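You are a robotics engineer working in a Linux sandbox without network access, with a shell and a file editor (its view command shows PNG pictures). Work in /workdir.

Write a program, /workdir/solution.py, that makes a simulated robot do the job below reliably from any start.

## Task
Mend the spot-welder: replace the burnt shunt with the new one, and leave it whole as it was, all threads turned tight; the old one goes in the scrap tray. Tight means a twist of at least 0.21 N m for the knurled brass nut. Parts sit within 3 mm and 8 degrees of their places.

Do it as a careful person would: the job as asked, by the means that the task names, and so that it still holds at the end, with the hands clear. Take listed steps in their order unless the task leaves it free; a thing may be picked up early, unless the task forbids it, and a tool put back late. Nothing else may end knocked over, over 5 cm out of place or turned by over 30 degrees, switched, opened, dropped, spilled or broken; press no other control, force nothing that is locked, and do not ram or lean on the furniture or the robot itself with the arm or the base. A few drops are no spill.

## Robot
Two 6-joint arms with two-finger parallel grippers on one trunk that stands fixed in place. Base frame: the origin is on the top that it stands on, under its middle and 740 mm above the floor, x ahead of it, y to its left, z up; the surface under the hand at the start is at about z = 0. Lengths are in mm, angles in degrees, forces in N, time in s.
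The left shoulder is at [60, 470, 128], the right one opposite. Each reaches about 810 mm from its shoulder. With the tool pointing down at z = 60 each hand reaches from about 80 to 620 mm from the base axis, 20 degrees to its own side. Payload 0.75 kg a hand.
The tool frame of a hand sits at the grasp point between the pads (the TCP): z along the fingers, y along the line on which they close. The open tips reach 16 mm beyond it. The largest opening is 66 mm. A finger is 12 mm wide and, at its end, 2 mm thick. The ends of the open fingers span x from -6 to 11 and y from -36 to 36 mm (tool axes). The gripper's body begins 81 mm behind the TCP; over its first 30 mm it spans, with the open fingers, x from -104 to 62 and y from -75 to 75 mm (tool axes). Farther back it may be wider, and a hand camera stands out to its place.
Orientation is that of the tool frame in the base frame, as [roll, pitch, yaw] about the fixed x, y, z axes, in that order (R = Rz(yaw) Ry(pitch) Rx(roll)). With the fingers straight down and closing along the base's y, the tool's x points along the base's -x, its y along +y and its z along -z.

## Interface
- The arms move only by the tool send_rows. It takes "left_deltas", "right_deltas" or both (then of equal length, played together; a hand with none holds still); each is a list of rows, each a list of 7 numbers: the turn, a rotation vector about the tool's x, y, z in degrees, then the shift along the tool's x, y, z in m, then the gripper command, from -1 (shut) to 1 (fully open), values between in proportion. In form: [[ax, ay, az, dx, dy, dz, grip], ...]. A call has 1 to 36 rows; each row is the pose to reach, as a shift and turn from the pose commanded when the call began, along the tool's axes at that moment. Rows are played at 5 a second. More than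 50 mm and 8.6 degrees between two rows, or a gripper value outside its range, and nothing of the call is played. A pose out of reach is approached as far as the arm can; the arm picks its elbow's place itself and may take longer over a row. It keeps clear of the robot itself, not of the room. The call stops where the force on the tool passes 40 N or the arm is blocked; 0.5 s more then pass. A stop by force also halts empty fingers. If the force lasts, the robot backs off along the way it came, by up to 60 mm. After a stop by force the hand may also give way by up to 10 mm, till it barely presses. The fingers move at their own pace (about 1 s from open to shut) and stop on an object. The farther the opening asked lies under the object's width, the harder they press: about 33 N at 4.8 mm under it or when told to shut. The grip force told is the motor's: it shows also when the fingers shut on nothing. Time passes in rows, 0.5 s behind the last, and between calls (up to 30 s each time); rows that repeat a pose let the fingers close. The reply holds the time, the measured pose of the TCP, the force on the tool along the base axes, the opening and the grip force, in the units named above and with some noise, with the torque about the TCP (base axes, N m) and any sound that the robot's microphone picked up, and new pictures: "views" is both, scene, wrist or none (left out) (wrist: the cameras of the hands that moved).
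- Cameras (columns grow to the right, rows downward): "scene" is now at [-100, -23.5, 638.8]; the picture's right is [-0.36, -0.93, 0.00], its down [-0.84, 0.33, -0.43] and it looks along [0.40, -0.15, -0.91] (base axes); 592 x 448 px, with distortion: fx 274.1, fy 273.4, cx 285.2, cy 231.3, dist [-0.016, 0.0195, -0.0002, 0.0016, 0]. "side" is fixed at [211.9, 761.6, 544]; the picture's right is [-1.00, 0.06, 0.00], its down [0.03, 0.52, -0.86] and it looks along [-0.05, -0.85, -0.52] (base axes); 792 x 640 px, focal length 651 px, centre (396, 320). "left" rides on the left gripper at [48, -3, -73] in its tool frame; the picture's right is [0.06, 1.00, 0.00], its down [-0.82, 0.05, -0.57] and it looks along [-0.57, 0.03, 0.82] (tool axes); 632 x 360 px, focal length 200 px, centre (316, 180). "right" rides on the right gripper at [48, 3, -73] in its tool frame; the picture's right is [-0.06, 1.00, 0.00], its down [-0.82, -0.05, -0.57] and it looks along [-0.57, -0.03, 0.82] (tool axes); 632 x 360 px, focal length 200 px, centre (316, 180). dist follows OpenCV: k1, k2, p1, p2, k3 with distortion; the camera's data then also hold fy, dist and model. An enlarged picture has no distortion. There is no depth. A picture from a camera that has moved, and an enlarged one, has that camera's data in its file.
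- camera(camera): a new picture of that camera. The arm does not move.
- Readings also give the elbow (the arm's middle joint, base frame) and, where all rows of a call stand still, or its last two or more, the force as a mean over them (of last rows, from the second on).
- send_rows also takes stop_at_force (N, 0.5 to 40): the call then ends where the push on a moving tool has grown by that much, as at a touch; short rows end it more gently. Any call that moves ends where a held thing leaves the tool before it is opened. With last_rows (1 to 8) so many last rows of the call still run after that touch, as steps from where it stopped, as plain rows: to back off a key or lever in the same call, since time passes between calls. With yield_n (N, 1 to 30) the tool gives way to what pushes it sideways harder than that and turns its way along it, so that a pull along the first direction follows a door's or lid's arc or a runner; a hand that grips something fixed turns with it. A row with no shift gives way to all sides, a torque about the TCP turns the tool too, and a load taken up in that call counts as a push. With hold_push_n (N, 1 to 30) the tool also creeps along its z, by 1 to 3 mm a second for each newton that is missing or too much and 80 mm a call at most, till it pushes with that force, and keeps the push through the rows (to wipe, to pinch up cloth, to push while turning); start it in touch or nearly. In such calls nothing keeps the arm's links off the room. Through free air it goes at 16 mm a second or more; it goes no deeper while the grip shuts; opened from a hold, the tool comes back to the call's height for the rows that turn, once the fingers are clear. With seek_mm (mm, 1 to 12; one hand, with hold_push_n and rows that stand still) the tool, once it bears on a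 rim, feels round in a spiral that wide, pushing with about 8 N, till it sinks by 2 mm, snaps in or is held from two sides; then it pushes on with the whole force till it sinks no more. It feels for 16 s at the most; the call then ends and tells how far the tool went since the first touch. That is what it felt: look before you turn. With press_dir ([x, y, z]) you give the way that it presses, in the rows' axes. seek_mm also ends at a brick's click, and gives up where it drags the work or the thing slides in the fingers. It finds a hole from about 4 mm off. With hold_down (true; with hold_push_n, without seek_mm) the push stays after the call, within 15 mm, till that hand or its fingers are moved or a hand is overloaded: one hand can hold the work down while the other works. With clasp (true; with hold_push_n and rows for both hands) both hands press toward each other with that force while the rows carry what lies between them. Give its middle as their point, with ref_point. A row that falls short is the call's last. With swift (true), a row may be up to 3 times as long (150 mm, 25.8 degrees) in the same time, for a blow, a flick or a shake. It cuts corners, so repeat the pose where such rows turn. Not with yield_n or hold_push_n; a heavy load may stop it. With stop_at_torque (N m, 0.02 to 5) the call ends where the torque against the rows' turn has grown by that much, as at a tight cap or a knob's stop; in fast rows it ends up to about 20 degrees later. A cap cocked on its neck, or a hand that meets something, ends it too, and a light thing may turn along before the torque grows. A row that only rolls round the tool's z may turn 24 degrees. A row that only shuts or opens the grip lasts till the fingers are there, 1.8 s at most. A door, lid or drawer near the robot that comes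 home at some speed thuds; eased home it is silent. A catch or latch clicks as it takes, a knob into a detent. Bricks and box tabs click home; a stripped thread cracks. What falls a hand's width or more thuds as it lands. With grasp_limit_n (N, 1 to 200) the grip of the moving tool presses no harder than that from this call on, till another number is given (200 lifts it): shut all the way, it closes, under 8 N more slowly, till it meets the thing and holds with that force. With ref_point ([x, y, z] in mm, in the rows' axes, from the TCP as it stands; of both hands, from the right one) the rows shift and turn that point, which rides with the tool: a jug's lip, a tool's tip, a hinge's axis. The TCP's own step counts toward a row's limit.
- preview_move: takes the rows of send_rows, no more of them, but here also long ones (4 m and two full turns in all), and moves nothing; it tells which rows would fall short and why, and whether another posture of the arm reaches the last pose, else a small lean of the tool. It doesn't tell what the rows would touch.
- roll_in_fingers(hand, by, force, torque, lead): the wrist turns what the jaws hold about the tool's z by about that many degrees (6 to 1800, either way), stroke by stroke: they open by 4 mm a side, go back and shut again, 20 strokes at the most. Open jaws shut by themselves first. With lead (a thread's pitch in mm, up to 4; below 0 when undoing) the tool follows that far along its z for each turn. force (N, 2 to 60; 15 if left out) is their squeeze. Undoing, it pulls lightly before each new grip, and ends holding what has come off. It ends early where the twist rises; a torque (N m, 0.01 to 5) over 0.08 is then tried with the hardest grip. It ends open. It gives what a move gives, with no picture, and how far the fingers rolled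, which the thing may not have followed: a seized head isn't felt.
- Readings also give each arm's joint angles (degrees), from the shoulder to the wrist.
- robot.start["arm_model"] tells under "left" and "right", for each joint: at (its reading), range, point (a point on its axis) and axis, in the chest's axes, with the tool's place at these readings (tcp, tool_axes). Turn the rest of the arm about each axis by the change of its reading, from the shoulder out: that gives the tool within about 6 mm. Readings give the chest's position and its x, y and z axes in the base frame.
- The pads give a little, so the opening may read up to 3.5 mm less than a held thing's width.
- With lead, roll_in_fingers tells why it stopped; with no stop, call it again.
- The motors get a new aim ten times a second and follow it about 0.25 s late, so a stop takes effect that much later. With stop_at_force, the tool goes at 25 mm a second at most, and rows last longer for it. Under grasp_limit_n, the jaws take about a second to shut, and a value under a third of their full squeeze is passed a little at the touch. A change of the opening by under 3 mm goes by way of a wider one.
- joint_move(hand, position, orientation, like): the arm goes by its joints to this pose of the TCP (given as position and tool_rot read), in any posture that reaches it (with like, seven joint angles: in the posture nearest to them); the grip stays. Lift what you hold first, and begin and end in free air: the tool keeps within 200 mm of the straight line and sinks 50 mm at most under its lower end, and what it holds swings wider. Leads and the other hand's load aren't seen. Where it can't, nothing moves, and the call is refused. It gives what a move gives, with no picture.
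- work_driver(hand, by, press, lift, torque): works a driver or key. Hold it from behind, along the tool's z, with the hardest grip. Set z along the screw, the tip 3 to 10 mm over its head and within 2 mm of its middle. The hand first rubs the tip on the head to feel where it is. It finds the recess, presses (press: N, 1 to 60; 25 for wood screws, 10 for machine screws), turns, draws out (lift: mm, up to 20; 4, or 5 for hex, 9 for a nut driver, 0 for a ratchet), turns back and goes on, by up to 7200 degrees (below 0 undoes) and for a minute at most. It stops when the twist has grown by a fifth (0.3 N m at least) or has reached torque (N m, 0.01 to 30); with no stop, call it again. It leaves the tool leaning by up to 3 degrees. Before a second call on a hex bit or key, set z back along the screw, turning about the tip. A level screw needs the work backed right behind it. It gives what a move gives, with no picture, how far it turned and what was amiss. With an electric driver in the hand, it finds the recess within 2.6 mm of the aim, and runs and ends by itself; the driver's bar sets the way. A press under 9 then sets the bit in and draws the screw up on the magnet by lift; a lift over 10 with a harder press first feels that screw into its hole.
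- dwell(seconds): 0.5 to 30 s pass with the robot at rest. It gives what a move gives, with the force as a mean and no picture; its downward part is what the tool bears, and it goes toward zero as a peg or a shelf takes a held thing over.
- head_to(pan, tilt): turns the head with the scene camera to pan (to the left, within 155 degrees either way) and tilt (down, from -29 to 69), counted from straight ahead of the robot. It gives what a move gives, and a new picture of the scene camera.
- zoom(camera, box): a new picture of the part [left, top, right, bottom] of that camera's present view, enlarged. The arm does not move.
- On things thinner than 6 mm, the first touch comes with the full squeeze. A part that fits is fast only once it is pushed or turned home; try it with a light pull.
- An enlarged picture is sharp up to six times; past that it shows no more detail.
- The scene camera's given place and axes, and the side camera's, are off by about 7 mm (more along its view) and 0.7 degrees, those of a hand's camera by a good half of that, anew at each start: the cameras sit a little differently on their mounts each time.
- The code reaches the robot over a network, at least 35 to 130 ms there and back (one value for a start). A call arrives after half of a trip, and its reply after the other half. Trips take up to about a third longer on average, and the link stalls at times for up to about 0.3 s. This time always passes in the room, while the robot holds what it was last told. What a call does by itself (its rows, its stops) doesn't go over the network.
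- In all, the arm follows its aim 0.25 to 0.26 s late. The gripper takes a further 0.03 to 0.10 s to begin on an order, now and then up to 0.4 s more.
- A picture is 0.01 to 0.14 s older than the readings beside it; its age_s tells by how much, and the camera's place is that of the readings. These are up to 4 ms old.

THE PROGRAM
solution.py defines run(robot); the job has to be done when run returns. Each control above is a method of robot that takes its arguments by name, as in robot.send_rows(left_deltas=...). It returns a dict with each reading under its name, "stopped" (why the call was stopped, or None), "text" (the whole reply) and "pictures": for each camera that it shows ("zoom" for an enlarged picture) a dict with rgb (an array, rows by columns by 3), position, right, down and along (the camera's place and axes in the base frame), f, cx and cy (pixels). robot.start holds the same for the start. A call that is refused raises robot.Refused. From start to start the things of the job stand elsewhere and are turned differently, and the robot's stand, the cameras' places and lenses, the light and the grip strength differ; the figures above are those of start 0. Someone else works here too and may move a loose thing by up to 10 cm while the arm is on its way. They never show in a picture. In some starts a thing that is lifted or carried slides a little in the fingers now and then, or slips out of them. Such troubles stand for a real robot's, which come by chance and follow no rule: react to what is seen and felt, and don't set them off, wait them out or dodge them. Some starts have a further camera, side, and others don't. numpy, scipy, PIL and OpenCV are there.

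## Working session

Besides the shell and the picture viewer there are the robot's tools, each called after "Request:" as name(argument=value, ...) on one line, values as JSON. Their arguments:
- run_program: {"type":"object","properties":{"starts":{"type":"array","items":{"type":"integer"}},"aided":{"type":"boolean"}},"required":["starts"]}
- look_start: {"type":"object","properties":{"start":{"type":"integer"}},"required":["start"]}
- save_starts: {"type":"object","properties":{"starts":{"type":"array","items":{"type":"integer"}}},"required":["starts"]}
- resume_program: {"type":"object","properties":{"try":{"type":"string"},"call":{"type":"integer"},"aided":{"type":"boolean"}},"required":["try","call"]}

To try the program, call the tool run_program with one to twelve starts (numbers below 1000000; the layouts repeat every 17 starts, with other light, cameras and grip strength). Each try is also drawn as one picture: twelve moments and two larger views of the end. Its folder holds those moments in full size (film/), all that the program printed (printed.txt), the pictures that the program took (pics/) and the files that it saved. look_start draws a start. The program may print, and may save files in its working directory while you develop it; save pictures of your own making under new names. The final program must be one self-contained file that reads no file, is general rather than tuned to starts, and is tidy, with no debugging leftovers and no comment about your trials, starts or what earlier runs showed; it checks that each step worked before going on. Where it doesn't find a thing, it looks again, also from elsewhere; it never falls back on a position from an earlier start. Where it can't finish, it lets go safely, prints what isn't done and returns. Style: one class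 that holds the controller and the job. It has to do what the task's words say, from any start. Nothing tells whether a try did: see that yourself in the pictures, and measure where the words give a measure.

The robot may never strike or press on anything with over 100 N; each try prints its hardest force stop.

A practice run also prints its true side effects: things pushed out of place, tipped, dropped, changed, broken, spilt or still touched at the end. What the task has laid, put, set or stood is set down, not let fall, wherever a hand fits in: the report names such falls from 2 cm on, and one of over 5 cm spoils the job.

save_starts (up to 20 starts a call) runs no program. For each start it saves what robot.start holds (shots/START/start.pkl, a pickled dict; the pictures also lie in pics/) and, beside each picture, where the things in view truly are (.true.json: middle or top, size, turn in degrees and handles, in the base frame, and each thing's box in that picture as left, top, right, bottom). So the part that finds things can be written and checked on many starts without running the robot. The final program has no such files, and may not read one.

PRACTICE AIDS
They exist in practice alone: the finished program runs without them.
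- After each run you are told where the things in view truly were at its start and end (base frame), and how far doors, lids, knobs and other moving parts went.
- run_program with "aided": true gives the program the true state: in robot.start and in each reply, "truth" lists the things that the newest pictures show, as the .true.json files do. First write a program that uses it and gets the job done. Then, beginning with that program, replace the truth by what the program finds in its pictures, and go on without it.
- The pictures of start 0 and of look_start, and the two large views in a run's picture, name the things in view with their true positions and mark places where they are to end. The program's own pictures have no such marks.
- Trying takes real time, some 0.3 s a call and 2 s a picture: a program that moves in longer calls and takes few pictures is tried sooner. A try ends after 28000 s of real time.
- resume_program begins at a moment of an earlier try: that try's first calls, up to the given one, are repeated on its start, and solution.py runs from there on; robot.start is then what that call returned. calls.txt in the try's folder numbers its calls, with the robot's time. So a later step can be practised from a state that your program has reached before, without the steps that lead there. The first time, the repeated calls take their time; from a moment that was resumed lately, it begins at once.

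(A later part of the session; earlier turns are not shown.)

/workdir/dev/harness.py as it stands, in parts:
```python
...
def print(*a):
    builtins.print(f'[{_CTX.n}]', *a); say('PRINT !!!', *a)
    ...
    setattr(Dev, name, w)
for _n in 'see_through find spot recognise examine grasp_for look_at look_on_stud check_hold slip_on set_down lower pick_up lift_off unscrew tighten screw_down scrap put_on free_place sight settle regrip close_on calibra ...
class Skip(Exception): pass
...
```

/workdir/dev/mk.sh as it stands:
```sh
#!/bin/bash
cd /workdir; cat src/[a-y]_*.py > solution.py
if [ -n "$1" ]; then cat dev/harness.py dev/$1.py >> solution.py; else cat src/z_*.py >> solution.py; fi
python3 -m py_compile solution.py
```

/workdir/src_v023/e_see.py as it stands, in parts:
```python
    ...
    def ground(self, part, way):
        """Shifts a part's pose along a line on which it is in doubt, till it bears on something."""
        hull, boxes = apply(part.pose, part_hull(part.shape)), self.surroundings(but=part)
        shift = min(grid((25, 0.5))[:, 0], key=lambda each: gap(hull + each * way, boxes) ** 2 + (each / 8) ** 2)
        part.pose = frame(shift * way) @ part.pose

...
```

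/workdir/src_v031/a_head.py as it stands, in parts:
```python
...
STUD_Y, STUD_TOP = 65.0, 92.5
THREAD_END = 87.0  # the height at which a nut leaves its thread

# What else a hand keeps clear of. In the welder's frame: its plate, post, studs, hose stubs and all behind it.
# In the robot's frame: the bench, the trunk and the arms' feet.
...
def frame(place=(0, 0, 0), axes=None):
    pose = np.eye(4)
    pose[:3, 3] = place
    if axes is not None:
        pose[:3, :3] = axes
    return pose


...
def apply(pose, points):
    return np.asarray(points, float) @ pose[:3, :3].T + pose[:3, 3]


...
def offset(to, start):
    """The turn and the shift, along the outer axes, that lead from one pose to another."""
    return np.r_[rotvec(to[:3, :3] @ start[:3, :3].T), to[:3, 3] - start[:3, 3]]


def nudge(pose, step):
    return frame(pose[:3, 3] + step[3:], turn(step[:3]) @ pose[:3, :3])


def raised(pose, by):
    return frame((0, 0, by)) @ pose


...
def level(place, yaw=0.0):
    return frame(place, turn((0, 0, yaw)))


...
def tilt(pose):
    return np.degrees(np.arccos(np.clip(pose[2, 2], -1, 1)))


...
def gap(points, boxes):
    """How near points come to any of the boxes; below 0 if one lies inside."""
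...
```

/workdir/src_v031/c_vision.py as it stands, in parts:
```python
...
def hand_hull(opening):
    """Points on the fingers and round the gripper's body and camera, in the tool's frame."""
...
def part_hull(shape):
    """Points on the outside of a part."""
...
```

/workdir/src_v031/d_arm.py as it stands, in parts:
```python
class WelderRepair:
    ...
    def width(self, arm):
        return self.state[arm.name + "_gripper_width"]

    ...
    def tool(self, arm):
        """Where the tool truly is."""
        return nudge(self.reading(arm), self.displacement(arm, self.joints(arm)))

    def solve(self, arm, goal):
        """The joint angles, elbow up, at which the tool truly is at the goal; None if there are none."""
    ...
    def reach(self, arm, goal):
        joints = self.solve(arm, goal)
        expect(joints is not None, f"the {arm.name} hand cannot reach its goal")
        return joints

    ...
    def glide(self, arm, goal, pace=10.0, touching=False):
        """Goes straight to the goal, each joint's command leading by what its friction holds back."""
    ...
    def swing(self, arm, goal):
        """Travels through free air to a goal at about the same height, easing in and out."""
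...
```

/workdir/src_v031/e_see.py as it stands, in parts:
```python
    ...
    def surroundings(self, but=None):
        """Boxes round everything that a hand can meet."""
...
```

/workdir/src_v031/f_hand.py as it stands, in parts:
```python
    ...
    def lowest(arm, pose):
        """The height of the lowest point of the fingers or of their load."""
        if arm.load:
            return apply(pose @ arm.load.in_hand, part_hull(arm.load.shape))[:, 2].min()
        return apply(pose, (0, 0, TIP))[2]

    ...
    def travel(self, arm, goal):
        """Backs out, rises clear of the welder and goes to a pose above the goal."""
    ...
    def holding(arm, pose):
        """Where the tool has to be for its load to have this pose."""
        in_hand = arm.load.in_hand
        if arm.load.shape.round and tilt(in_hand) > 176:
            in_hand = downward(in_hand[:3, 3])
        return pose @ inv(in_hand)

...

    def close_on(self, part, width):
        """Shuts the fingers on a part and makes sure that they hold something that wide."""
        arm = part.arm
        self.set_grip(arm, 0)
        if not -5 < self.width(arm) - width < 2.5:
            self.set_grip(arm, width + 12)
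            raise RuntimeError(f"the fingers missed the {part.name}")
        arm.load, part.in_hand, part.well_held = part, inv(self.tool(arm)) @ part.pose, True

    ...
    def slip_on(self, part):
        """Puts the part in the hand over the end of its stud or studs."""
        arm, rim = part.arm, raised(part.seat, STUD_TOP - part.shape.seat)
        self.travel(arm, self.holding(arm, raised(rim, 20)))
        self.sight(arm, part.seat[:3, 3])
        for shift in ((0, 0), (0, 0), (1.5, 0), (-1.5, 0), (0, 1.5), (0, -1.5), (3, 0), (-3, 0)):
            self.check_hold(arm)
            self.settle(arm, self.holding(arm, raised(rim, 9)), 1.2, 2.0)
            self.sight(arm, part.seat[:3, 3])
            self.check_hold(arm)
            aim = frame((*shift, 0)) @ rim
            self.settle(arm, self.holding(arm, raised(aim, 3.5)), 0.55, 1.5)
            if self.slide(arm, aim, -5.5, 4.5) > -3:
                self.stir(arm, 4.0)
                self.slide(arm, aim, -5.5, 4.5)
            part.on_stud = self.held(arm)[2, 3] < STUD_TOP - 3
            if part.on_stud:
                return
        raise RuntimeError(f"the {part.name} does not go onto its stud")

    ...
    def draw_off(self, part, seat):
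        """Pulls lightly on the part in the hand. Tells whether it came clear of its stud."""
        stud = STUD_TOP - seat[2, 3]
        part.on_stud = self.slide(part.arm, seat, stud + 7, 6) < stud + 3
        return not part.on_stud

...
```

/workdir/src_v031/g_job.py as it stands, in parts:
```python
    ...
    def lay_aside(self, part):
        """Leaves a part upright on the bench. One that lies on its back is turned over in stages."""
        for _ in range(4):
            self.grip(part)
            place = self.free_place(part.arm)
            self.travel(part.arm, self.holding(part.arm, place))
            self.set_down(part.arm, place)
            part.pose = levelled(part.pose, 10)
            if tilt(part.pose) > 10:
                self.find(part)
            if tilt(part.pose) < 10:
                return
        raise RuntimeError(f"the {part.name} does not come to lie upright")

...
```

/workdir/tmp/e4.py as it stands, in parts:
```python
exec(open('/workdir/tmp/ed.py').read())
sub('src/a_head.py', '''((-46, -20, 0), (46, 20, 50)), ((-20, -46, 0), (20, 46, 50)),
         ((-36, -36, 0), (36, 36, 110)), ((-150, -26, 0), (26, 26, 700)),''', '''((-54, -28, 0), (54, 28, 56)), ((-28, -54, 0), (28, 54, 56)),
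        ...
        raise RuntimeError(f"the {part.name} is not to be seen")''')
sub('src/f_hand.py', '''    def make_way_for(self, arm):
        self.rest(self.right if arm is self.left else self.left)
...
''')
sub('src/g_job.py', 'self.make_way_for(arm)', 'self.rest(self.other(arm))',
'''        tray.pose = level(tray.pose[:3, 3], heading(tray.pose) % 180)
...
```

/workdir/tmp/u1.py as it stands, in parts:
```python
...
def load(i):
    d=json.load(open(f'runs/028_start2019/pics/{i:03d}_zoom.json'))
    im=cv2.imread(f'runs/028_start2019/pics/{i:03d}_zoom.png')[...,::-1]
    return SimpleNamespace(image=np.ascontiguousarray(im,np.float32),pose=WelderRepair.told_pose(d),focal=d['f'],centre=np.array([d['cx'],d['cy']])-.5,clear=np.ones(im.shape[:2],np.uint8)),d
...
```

```bash
cd /workdir && python3 - <<'E'
def edit(p,pairs):
    s=open(p).read()
    for a,b in pairs:
        assert s.count(a)==1,a
        s=s.replace(a,b)
    open(p,'w').write(s)
edit('src/f_hand.py',[
('''    def close_on(self, part, width):
''','''    def has_room(self, arm, pose):
        """Whether the hand can take a pose with its load and touch nothing."""
        part = arm.load
        hull = np.vstack([hand_hull(round(self.width(arm))), apply(part.in_hand, part_hull(part.shape))])
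        return gap(apply(pose, hull), self.surroundings(but=part)) > 5 and self.solve(arm, pose) is not None

    def carry(self, arm, place):
        """Brings the load over a place.

        A ring that falls onto the welder rolls far. So where there is room it goes straight,
        no higher than it must, and the hand does most of its turning over flat ground.
        """
        start, goal = self.tool(arm), self.holding(arm, place)
        goal = raised(goal, STUD_TOP + 12 - self.lowest(arm, goal))
        if arm.load.shape.round and min(tilt(start), tilt(goal)) > 170 and self.has_room(arm, goal):
            roll = arm.side * (self.reach(arm, goal)[5] - arm.command[5])
            turns = [goal @ level((0, 0, 0), angle) for angle in np.linspace(roll - np.clip(roll, -45, 45), 0, 12)]
            way = offset(turns[0], start)
            path = [nudge(start, way * share) for share in np.linspace(0, 1, 2 + int(norm(way) / 6))]
            if all(self.has_room(arm, pose) for pose in path + turns):
                self.glide(arm, turns[0], pace=14)
                if abs(roll) > 45:
                    self.swing(arm, goal)
                return
        self.travel(arm, goal)

    def close_on(self, part, width):
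'''),
('''        self.travel(arm, self.holding(arm, raised(rim, 20)))
''','''        self.carry(arm, rim @ frame((-FORECOURT * part.shape.round, 0, 0)))
'''),
('''stud + 7, 6) < stud + 3''','''stud + 9, 6) < stud + 3'''),
])
edit('src/g_job.py',[('''            self.travel(part.arm, self.holding(part.arm, place))
''','''            self.carry(part.arm, place)
''')])
edit('src/a_head.py',[('''THREAD_END = 87.0  # the height at which a nut leaves its thread
''','''THREAD_END = 87.0  # the height at which a nut leaves its thread
FORECOURT = 38.0  # how far in front of a stud a ring has only the flat plate under it
''')])
E
sed -i "s/'see_through find spot/'carry see_through find spot/" dev/harness.py; awk 'length>120' src/*.py | wc -l; dev/mk.sh job && echo built
```

```text
0
built
```

Request:
run_program(starts=[5104,5108,5100,5105], aided=true)

```text
start 5104: the program ran to its end; ended at 1222 s after 721 calls; force stops 0; side effects: none; picture: runs/032_start5104/film.png
truly, at the start (base frame, mm): new shunt middle [318.0, 439.0, 26.0], turned 50.0 degrees; pressure collar middle [163.0, 105.0, 74.0], turned -90.0 degrees; pressure collar middle [163.0, -25.0, 74.0], turned -90.0 degrees; knurled brass nut middle [163.0, 105.0, 88.0], turned -90.0 degrees; knurled brass nut middle [163.0, -25.0, 88.0], turned -90.0 degrees; burnt shunt middle [163.0, 40.0, 88.0], turned -90.0 degrees; scrap tray top [203.0, -315.0, 4.0], turned -90.0 degrees; mug middle [488.0, -430.0, 48.0], turned 50.0 degrees; dust mask middle [488.0, 510.0, 32.0], turned -70.0 degrees; scrap tray middle [203.0, -315.0, 15.0], turned -90.0 degrees; leaflet middle [470.0, -4.0, 133.0], turned -83.0 degrees
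truly, at the end (base frame, mm): new shunt middle [163.0, 39.0, 88.0], turned 90.0 degrees; pressure collar middle [163.0, 104.0, 73.0], turned 71.0 degrees; pressure collar middle [163.0, -24.0, 73.0], turned -105.0 degrees; knurled brass nut middle [163.0, 105.0, 87.0], turned -59.0 degrees; knurled brass nut middle [163.0, -25.0, 87.0], turned 65.0 degrees; burnt shunt middle [201.0, -315.0, 30.0], turned 0.0 degrees; scrap tray top [203.0, -315.0, 4.0], turned -90.0 degrees; dust mask middle [488.0, 510.0, 32.0], turned -70.0 degrees; mug middle [488.0, -430.0, 48.0], turned 50.0 degrees; scrap tray middle [203.0, -315.0, 15.0], turned -90.0 degrees
[380] Starting the step over, as the left collar slipped from the fingers.
[717] The welder is mended; the left nut took 0.39 N m, the right nut took 0.35 N m

start 5108: the program ran to its end; ended at 927 s after 571 calls; force stops 0; side effects: gun nut1 on the floor; picture: runs/032_start5108/film.png
truly, at the start (base frame, mm): new shunt middle [244.0, 359.0, 26.0], turned -152.0 degrees; pressure collar middle [263.0, 155.0, 74.0], turned -90.0 degrees; pressure collar middle [263.0, 25.0, 74.0], turned -90.0 degrees; knurled brass nut middle [263.0, 155.0, 88.0], turned -90.0 degrees; knurled brass nut middle [263.0, 25.0, 88.0], turned -90.0 degrees; burnt shunt middle [263.0, 90.0, 88.0], turned -90.0 degrees; scrap tray top [303.0, -265.0, 4.0], turned -90.0 degrees; dust mask middle [588.0, 560.0, 32.0], turned -70.0 degrees; scrap tray middle [303.0, -265.0, 15.0], turned -90.0 degrees; leaflet middle [614.0, 99.0, 133.0], turned -89.0 degrees; mug middle [588.0, -380.0, 48.0], turned 50.0 degrees
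truly, at the end (base frame, mm): new shunt middle [244.0, 359.0, 26.0], turned -152.0 degrees; pressure collar middle [263.0, 155.0, 74.0], turned -90.0 degrees; pressure collar middle [263.0, 25.0, 74.0], turned -90.0 degrees; knurled brass nut middle [143.0, 170.0, 9.0], turned 26.0 degrees; knurled brass nut middle [680.0, -1606.0, -731.0], turned -124.0 degrees; burnt shunt middle [263.0, 90.0, 88.0], turned -90.0 degrees; scrap tray top [303.0, -265.0, 4.0], turned -90.0 degrees; scrap tray middle [303.0, -265.0, 15.0], turned -90.0 degrees; mug middle [588.0, -380.0, 48.0], turned 50.0 degrees; dust mask middle [588.0, 560.0, 32.0], turned -70.0 degrees
[103] Starting the step over, as the left nut slipped from the fingers.
[213] Starting the step over, as the right nut slipped from the fingers.
[248] Starting the step over, as the right arm was stopped on its way.
[295] Starting the step over, as the right nut is not where it was.
[312] Starting the step over, as the right nut is not where it was.
[328] Starting the step over, as the right nut is not where it was.
[385] Starting the step over, as the right nut is not to be seen.
[407] Starting the step over, as the fingers missed the right nut.
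[428] Starting the step over, as the right nut is not where it was.
[487] Starting the step over, as the right nut is not to be seen.
[511] Starting the step over, as the fingers missed the right nut.
[551] Starting the step over, as the right nut is not where it was.
[567] Giving up, as the right nut is not where it was. Not done: lay aside the right nut, lay aside the right collar, lay aside the left collar, scrap the burnt shunt, put on the new shunt, put on the left collar, put on the right collar, screw on the right nut, screw on the left nut.

start 5100: the program ran to its end; ended at 1280 s after 729 calls; force stops 0; side effects: none; picture: runs/032_start5100/film.png
truly, at the start (base frame, mm): new shunt middle [88.0, 121.0, 26.0], turned -96.0 degrees; pressure collar middle [263.0, 105.0, 74.0], turned -90.0 degrees; pressure collar middle [263.0, -25.0, 74.0], turned -90.0 degrees; knurled brass nut middle [263.0, 105.0, 88.0], turned -90.0 degrees; knurled brass nut middle [263.0, -25.0, 88.0], turned -90.0 degrees; burnt shunt middle [263.0, 40.0, 88.0], turned -90.0 degrees; scrap tray top [303.0, -315.0, 4.0], turned -90.0 degrees; scrap tray middle [303.0, -315.0, 15.0], turned -90.0 degrees; leaflet middle [578.0, -45.0, 133.0], turned -103.0 degrees; mug middle [588.0, -430.0, 48.0], turned 50.0 degrees
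truly, at the end (base frame, mm): new shunt middle [264.0, 39.0, 88.0], turned -90.0 degrees; pressure collar middle [263.0, 105.0, 73.0], turned 0.0 degrees; pressure collar middle [263.0, -25.0, 73.0], turned -148.0 degrees; knurled brass nut middle [263.0, 105.0, 87.0], turned -49.0 degrees; knurled brass nut middle [263.0, -25.0, 87.0], turned 105.0 degrees; burnt shunt middle [305.0, -315.0, 30.0], turned 0.0 degrees; scrap tray top [303.0, -315.0, 4.0], turned -90.0 degrees; scrap tray middle [303.0, -315.0, 15.0], turned -90.0 degrees; mug middle [588.0, -430.0, 48.0], turned 50.0 degrees; dust mask middle [588.0, 510.0, 32.0], turned -70.0 degrees
[498] Starting the step over, as the right nut is not where it was.
[725] The welder is mended; the left nut took 0.35 N m, the right nut took 0.40 N m

start 5105: the program ran to its end; ended at 1193 s after 710 calls; force stops 0; side effects: none; picture: runs/032_start5105/film.png
truly, at the start (base frame, mm): new shunt middle [279.0, 409.0, 26.0], turned -159.0 degrees; pressure collar middle [213.0, 105.0, 74.0], turned -90.0 degrees; pressure collar middle [213.0, -25.0, 74.0], turned -90.0 degrees; knurled brass nut middle [213.0, 105.0, 88.0], turned -90.0 degrees; knurled brass nut middle [213.0, -25.0, 88.0], turned -90.0 degrees; burnt shunt middle [213.0, 40.0, 88.0], turned -90.0 degrees; scrap tray top [253.0, -315.0, 4.0], turned -90.0 degrees; leaflet middle [521.0, 115.0, 133.0], turned -101.0 degrees; scrap tray middle [253.0, -315.0, 15.0], turned -90.0 degrees; dust mask middle [538.0, 510.0, 32.0], turned -70.0 degrees
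truly, at the end (base frame, mm): new shunt middle [212.0, 40.0, 88.0], turned -90.0 degrees; pressure collar middle [214.0, 105.0, 73.0], turned -31.0 degrees; pressure collar middle [213.0, -25.0, 73.0], turned -150.0 degrees; knurled brass nut middle [213.0, 105.0, 87.0], turned -59.0 degrees; knurled brass nut middle [213.0, -25.0, 87.0], turned 105.0 degrees; burnt shunt middle [254.0, -314.0, 30.0], turned 0.0 degrees; scrap tray top [253.0, -315.0, 4.0], turned -90.0 degrees; scrap tray middle [253.0, -315.0, 15.0], turned -90.0 degrees; dust mask middle [538.0, 510.0, 32.0], turned -70.0 degrees; mug middle [538.0, -430.0, 48.0], turned 50.0 degrees
[706] The welder is mended; the left nut took 0.40 N m, the right nut took 0.34 N m
```

```bash
cd /workdir && cp tmp/solution_031.py solution.py; for s in 5108 5104; do grep -v "truth" runs/032_start$s/out.txt | grep -B8 "PRINT.*slipped" | grep -v " fit " | cut -c1-300; done; grep -B3 "stopped on its way" runs/032_start5108/out.txt | grep -v truth | cut -c1-330; echo; grep -h -E "<carry|glide<travel|swing<travel" runs/032_start5105/out.txt | grep carry | cut -c1-135 | head -14
```

```text
[98] === check_hold left None [-3.15 -0.06 21.38] [-0.02 -1.15 -0.2 ]
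[99] === free_place left  [-114. 150. 0.] tilt 0 q [ 68. -5. 140. 0. 46. 72.]
[100] L glide<carry  t 184.8 [-118.2 149.9 127.5] z [ 0.3 -0.5] F [2.0, -4.4, -0.3] Tz 0.08 w 28.8 33.4 q6 117.3 
[101] L swing<carry  t 187.6 [-117.1 151.4 125.8] z [0. 0.2] F [-1.3, 1.9, -1.0] Tz 0.1 w 0.0 23.6 q6 71.8  heard: thud
[102] L relax<set_grip  t 188.3 [-116.9 151.1 125.8] z [0.1 0.1] F [1.6, -0.9, 0.5] Tz -0.03 w 0.0 23.6 q6 71.7 stopped in row 1 (left hand): the held thing left the tool; the commanded pose is now the measured one stopped in row 1 (left hand): the held thing left the tool; the commanded pose is now
[103] L set_grip  t 189.7 [-116.7 151.6 125.8] z [0.2 0.2] F [0.2, 0.7, -0.8] Tz -0.02 w 10.1 0.1 q6 71.8 
[103] PRINT !!! Starting the step over, as the left nut slipped from the fingers.
--
[208] === unscrew right nut None [ 0. -65. 85.81] -95.0 tilt 0
[209] === check_hold right None [ 0.59 0.08 18.39] [-0.44 0.34 0.12]
[210] === free_place right  [-114. -150. 0.] tilt 0 q [ 75. 22. 102. 5. 58. 76.]
[211] R glide<carry  t 375.2 [ -60.3 -113.2 125.7] z [ 0.5 -0.4] F [-2.3, -6.5, -1.6] Tz -0.08 w 0.0 18.7 q6 -139.9 stopped in row 8 (right hand): the held thing left the tool; the commanded pose is now the measured one stopped in row 8 (right hand): the held thing left the tool; the commanded pose 
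[212] R relax<set_grip  t 376.0 [ -58.5 -112.8 125.1] z [ 0.5 -0.4] F [-2.8, -7.2, -2.1] Tz -0.05 w 0.0 18.8 q6 -140.1  heard: thud, thud, thud, thud
[213] R set_grip  t 377.3 [ -58.7 -112.6 126.1] z [ 0.5 -0.6] F [-3.2, -7.1, -0.8] Tz -0.04 w 10.1 0.0 q6 -140.1  heard: thud, thud, thud
[213] PRINT !!! Starting the step over, as the right nut slipped from the fingers.
[376] L glide<pick_up  t 651.0 [-111. 230.4 44.9] z [ 0. -0.2] F [-1.1, -0.3, -4.7] Tz 0.05 w 24.9 32.8 q6 34.7 
[376] === pick_up left collar None [-111.05 231. 0.38] -59.6 tilt 0
[377] === check_hold left None [-1.08 0.16 18.29] [-0.06 0.4 0.14]
[378] L glide<carry  t 654.9 [-66.3 132. 88. ] z [-0.1 0.6] F [1.1, -5.7, -0.1] Tz 0.05 w 0.0 25.5 q6 59.8 stopped in row 12 (left hand): the held thing left the tool; the commanded pose is now the measured one stopped in row 12 (left hand): the held thing left the tool; the commanded pose is now th
[379] L relax<set_grip  t 655.6 [-66.3 132.2 88. ] z [-0.1 0.5] F [1.4, -4.5, -0.5] Tz 0.04 w 0.0 26.0 q6 59.8 
[380] L set_grip  t 657.4 [-66.5 132.2 88. ] z [-0.2 0.6] F [0.0, -0.8, -0.8] Tz 0.08 w 9.9 0.1 q6 59.8 
[380] PRINT !!! Starting the step over, as the left collar slipped from the fingers.
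[246] R swing<travel  t 439.2 [ 141.3 -575.6 244.8] z [-0.6 1.7] F [5.6, -0.5, 1.5] Tz -0.12 w 65.9 0.2 q6 -4.6 
[247] R swing<travel  t 447.0 [-233.3 -636.8 166. ] z [0.5 1.5] F [1.9, -2.5, 1.9] Tz -0.05 w 65.9 0.1 q6 -104.7 
[248] R swing<travel  t 449.4 [-237.9 -619. 152.3] z [0.6 1.4] F [1.3, -2.0, 3.2] Tz -0.08 w 65.9 0.1 q6 -111.5  right hand out of reach, approached as far as the arm can: row 9 (row 9: the arm would meet the robot's body; short by 3.0 mm and 0.0 degrees)
[248] PRINT !!! Starting the step over, as the right arm was stopped on its way.

[96] L glide<carry  t 190.2 [-114.1 145.9 123.8] z [ 0.1 -0.2] F [0.3, -5.2, -0.5] Tz 0.06 w 28.6 33.2 q6 117.7 
[97] L swing<carry  t 192.7 [-113.6 146.9 123.8] z [0.2 0. ] F [-0.2, -0.1, -1.9] Tz 0.1 w 28.6 33.1 q6 83.4 
[219] R glide<carry  t 415.5 [-115.6 -262.2 123.2] z [0.5 0.3] F [1.3, 4.0, 0.4] Tz 0.05 w 25.7 33.4 q6 82.2 
[254] L glide<carry  t 476.0 [-112.8 224.7 121.8] z [ 0.5 -0.7] F [1.9, -5.0, -0.2] Tz -0.06 w 25.7 32.5 q6 80.1 
[404] L glide<carry  t 700.1 [-39.4 64.7 121.7] z [-0.3 0.4] F [-0.5, 2.8, -0.4] Tz -0.07 w 25.0 33.0 q6 65.4 
[405] L swing<carry  t 701.3 [-38. 64.9 122. ] z [0.1 0.4] F [1.5, -3.2, -2.2] Tz -0.09 w 25.0 32.5 q6 72.5 
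[453] R glide<carry  t 766.7 [-41.7 -64.8 122. ] z [-0.3 -0.4] F [-2.0, -7.3, -0.5] Tz 0.07 w 25.0 33.3 q6 65.3 
[454] R swing<carry  t 768.1 [-40.8 -63.3 122.4] z [-0.1 -0.1] F [-0.7, -2.2, -1.8] Tz 0.09 w 25.0 33.2 q6 75.1 
[502] R glide<carry  t 836.1 [-40.8 -64.3 123.4] z [-0.3 -0.5] F [-2.3, -7.7, -2.1] Tz 0.09 w 28.9 32.8 q6 73.5 
[503] R swing<carry  t 837.1 [-40.5 -63.3 121.6] z [-0.2 -0.1] F [1.6, 6.6, -0.3] Tz 0.08 w 28.9 32.4 q6 75.2 
[617] L glide<carry  t 1032.5 [-39. 65. 123.3] z [-0.2 0.2] F [-1.6, 6.4, -2.4] Tz -0.1 w 29.0 33.1 q6 72.9 
```

```bash
cd /workdir && cp src_v031/*.py src/ && python3 - <<'E'
def edit(p,pairs):
    s=open(p).read()
    for a,b in pairs:
        assert s.count(a)==1,a
        s=s.replace(a,b)
    open(p,'w').write(s)
edit('src/f_hand.py',[
('''    def close_on(self, part, width):
''','''    def has_room(self, arm, poses):
        """Whether the hand can pass through a close row of poses with its load and touch nothing."""
        hull = np.vstack([hand_hull(round(self.width(arm))), apply(arm.load.in_hand, part_hull(arm.load.shape))])
        room = gap(np.vstack([apply(pose, hull) for pose in poses]), self.surroundings(but=arm.load))
        return room > 5 and all(self.solve(arm, pose) is not None for pose in poses[::8])

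    def carry(self, arm, place):
        """Brings the load to a pose, or to one above it.

        A ring that falls onto the welder rolls far. So where there is room it crosses in one straight move,
        no higher than it must, and a long turn of the hand is left till it has come down again.
        """
        start, goal = self.tool(arm), self.holding(arm, place)
        if arm.load.shape.round and min(tilt(start), tilt(goal)) > 170 and self.has_room(arm, [goal]):
            roll = arm.side * (self.reach(arm, goal)[5] - arm.command[5])
            turns = [goal @ level((0, 0, 0), angle) for angle in np.linspace(roll - np.clip(roll, -60, 60), 0, 16)]
            tops = [raised(pose, STUD_TOP + 12 - self.lowest(arm, pose)) for pose in (start, turns[0])]
            legs = [(a, b) for a, b in zip([start] + tops, tops + turns) if norm(offset(b, a)) > 5]
            path = [nudge(a, offset(b, a) * share) for a, b in legs for share in np.linspace(0, 1, 24)]
            if self.has_room(arm, path + turns):
                for _, pose in legs:
                    self.glide(arm, pose, pace=13)
                if abs(roll) > 60:
                    self.swing(arm, goal)
                return
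        self.travel(arm, goal)

    def close_on(self, part, width):
'''),
('''        self.travel(arm, self.holding(arm, raised(rim, 20)))
''','''        self.carry(arm, raised(rim, 12))
'''),
('''stud + 7, 6) < stud + 3''','''stud + 9, 6) < stud + 3'''),
])
edit('src/g_job.py',[('''            self.travel(part.arm, self.holding(part.arm, place))
''','''            self.carry(part.arm, raised(place, 40))
''')])
E
awk 'length>120' src/*.py | wc -l; dev/mk.sh job && echo built
```

```text
0
built
```

Request:
run_program(starts=[5104,5108,5100,5107], aided=true)

```text
start 5104: the program ran to its end; ended at 1255 s after 707 calls; force stops 0; side effects: none; picture: runs/033_start5104/film.png
truly, at the start (base frame, mm): new shunt middle [318.0, 439.0, 26.0], turned 50.0 degrees; pressure collar middle [163.0, 105.0, 74.0], turned -90.0 degrees; pressure collar middle [163.0, -25.0, 74.0], turned -90.0 degrees; knurled brass nut middle [163.0, 105.0, 88.0], turned -90.0 degrees; knurled brass nut middle [163.0, -25.0, 88.0], turned -90.0 degrees; burnt shunt middle [163.0, 40.0, 88.0], turned -90.0 degrees; scrap tray top [203.0, -315.0, 4.0], turned -90.0 degrees; mug middle [488.0, -430.0, 48.0], turned 50.0 degrees; dust mask middle [488.0, 510.0, 32.0], turned -70.0 degrees; scrap tray middle [203.0, -315.0, 15.0], turned -90.0 degrees; leaflet middle [470.0, -4.0, 133.0], turned -83.0 degrees
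truly, at the end (base frame, mm): new shunt middle [163.0, 39.0, 88.0], turned 90.0 degrees; pressure collar middle [163.0, 104.0, 73.0], turned -31.0 degrees; pressure collar middle [164.0, -25.0, 73.0], turned -110.0 degrees; knurled brass nut middle [163.0, 105.0, 87.0], turned -46.0 degrees; knurled brass nut middle [163.0, -25.0, 87.0], turned 62.0 degrees; burnt shunt middle [204.0, -313.0, 30.0], turned -1.0 degrees; scrap tray top [203.0, -315.0, 4.0], turned -90.0 degrees; dust mask middle [488.0, 510.0, 32.0], turned -70.0 degrees; mug middle [488.0, -430.0, 48.0], turned 50.0 degrees; scrap tray middle [203.0, -315.0, 15.0], turned -90.0 degrees
[350] Starting the step over, as the new shunt slipped from the fingers.
[703] The welder is mended; the left nut took 0.35 N m, the right nut took 0.39 N m

start 5108: the program ran to its end; ended at 1283 s after 758 calls; force stops 0; side effects: none; picture: runs/033_start5108/film.png
truly, at the start (base frame, mm): new shunt middle [244.0, 359.0, 26.0], turned -152.0 degrees; pressure collar middle [263.0, 155.0, 74.0], turned -90.0 degrees; pressure collar middle [263.0, 25.0, 74.0], turned -90.0 degrees; knurled brass nut middle [263.0, 155.0, 88.0], turned -90.0 degrees; knurled brass nut middle [263.0, 25.0, 88.0], turned -90.0 degrees; burnt shunt middle [263.0, 90.0, 88.0], turned -90.0 degrees; scrap tray top [303.0, -265.0, 4.0], turned -90.0 degrees; dust mask middle [588.0, 560.0, 32.0], turned -70.0 degrees; scrap tray middle [303.0, -265.0, 15.0], turned -90.0 degrees; leaflet middle [614.0, 99.0, 133.0], turned -89.0 degrees; mug middle [588.0, -380.0, 48.0], turned 50.0 degrees
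truly, at the end (base frame, mm): new shunt middle [264.0, 90.0, 88.0], turned -90.0 degrees; pressure collar middle [264.0, 155.0, 73.0], turned -33.0 degrees; pressure collar middle [263.0, 24.0, 73.0], turned -147.0 degrees; knurled brass nut middle [263.0, 155.0, 87.0], turned -67.0 degrees; knurled brass nut middle [263.0, 25.0, 87.0], turned 70.0 degrees; burnt shunt middle [302.0, -264.0, 30.0], turned 0.0 degrees; scrap tray top [303.0, -265.0, 4.0], turned -90.0 degrees; scrap tray middle [303.0, -265.0, 15.0], turned -90.0 degrees; dust mask middle [588.0, 560.0, 32.0], turned -70.0 degrees; mug middle [588.0, -380.0, 48.0], turned 50.0 degrees
[222] Starting the step over, as the right collar slipped from the fingers.
[754] The welder is mended; the left nut took 0.36 N m, the right nut took 0.40 N m

start 5100: the program ran to its end; ended at 1329 s after 733 calls; force stops 0; side effects: none; picture: runs/033_start5100/film.png
truly, at the start (base frame, mm): new shunt middle [88.0, 121.0, 26.0], turned -96.0 degrees; pressure collar middle [263.0, 105.0, 74.0], turned -90.0 degrees; pressure collar middle [263.0, -25.0, 74.0], turned -90.0 degrees; knurled brass nut middle [263.0, 105.0, 88.0], turned -90.0 degrees; knurled brass nut middle [263.0, -25.0, 88.0], turned -90.0 degrees; burnt shunt middle [263.0, 40.0, 88.0], turned -90.0 degrees; scrap tray top [303.0, -315.0, 4.0], turned -90.0 degrees; scrap tray middle [303.0, -315.0, 15.0], turned -90.0 degrees; leaflet middle [578.0, -45.0, 133.0], turned -103.0 degrees; mug middle [588.0, -430.0, 48.0], turned 50.0 degrees
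truly, at the end (base frame, mm): new shunt middle [263.0, 39.0, 88.0], turned -90.0 degrees; pressure collar middle [264.0, 105.0, 73.0], turned -35.0 degrees; pressure collar middle [264.0, -25.0, 73.0], turned -148.0 degrees; knurled brass nut middle [263.0, 105.0, 87.0], turned -53.0 degrees; knurled brass nut middle [263.0, -25.0, 87.0], turned 82.0 degrees; burnt shunt middle [303.0, -315.0, 30.0], turned 0.0 degrees; scrap tray top [303.0, -315.0, 4.0], turned -90.0 degrees; scrap tray middle [303.0, -315.0, 15.0], turned -90.0 degrees; mug middle [588.0, -430.0, 48.0], turned 50.0 degrees; dust mask middle [588.0, 510.0, 32.0], turned -70.0 degrees
[402] Starting the step over, as the left collar is not where it was.
[728] The welder is mended; the left nut took 0.38 N m, the right nut took 0.46 N m

start 5107: the program ran to its end; ended at 1403 s after 732 calls; force stops 0; side effects: none; picture: runs/033_start5107/film.png
truly, at the start (base frame, mm): new shunt middle [241.0, 345.0, 26.0], turned 125.0 degrees; pressure collar middle [263.0, 55.0, 74.0], turned -90.0 degrees; pressure collar middle [263.0, -75.0, 74.0], turned -90.0 degrees; knurled brass nut middle [263.0, 55.0, 88.0], turned -90.0 degrees; knurled brass nut middle [263.0, -75.0, 88.0], turned -90.0 degrees; burnt shunt middle [263.0, -10.0, 88.0], turned -90.0 degrees; scrap tray top [303.0, -365.0, 4.0], turned -90.0 degrees; scrap tray middle [303.0, -365.0, 15.0], turned -90.0 degrees; leaflet middle [621.0, 62.0, 133.0], turned -89.0 degrees
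truly, at the end (base frame, mm): new shunt middle [262.0, -10.0, 88.0], turned -90.0 degrees; pressure collar middle [264.0, 55.0, 73.0], turned -31.0 degrees; pressure collar middle [263.0, -75.0, 73.0], turned -148.0 degrees; knurled brass nut middle [263.0, 55.0, 87.0], turned -59.0 degrees; knurled brass nut middle [263.0, -75.0, 87.0], turned 84.0 degrees; burnt shunt middle [304.0, -365.0, 30.0], turned 0.0 degrees; scrap tray top [303.0, -365.0, 4.0], turned -90.0 degrees; scrap tray middle [303.0, -365.0, 15.0], turned -90.0 degrees; mug middle [588.0, -480.0, 48.0], turned 50.0 degrees; dust mask middle [588.0, 460.0, 32.0], turned -70.0 degrees
[348] Starting the step over, as the new shunt is not where it was.
[728] The welder is mended; the left nut took 0.36 N m, the right nut took 0.38 N m
```

```bash
cd /workdir && python3 - <<'E'
import glob,re,numpy as np
for f in sorted(glob.glob('runs/033_*/out.txt'))+sorted(glob.glob('runs/025_*/out.txt'))[:4]:
    L=[l for l in open(f) if 'truth' not in l]; low=fall=0; Z=[]; F=[]; tries=[]; seg=[]
    for i,l in enumerate(L):
        q=re.match(r'\[\d+\] [LR] (\S+) .*? t [\d.]+ \[(.*?)\].*F \[(.*?)\]',l)
        if q and 'carry' in q[1]:
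            p=np.array(q[2].split(),float); F.append(np.linalg.norm(eval(q[3])))
            if abs(p[0])<10: Z.append((round(p[2]),round(float(np.hypot(p[0],abs(p[1])-65)),1)))
        if '=== carry' in l: low+='carry' in L[i-1]; fall+='carry' not in L[i-1]
    print(f[5:-8],'low',low,'high',fall,'stirs',sum('stir<' in l for l in L),'arrive z,off',Z,'maxF',round(max(F,default=0),1))
E
dev/mk.sh && cp solution.py tmp/solution_034.py && rm -rf src_v034 && cp -r src src_v034 && md5sum solution.py && tail -3 solution.py && grep -c -i -E "truth|open\(|pickle|imwrite|harness|FORECOURT" solution.py; wc -l solution.py
```

```text
033_start5100 low 8 high 1 stirs 2 arrive z,off [(120, 0.8), (123, 1.2), (124, 0.8), (123, 0.7)] maxF 9.7
033_start5104 low 4 high 5 stirs 0 arrive z,off [(118, 0.9), (124, 0.3)] maxF 7.3
033_start5107 low 8 high 1 stirs 0 arrive z,off [(120, 1.0), (122, 0.1), (126, 3.6), (125, 1.0)] maxF 9.1
033_start5108 low 7 high 2 stirs 1 arrive z,off [(122, 1.2), (122, 1.6), (124, 2.2), (124, 0.5)] maxF 11.5
025_start116 low 0 high 0 stirs 0 arrive z,off [] maxF 0
025_start117 low 0 high 0 stirs 1 arrive z,off [] maxF 0
025_start118 low 0 high 0 stirs 0 arrive z,off [] maxF 0
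025_start119 low 0 high 0 stirs 0 arrive z,off [] maxF 0
5177d0fdf4f02e12a1a393358a9cea7e  solution.py

def run(robot):
    WelderRepair(robot).mend()
0
1671 solution.py
```

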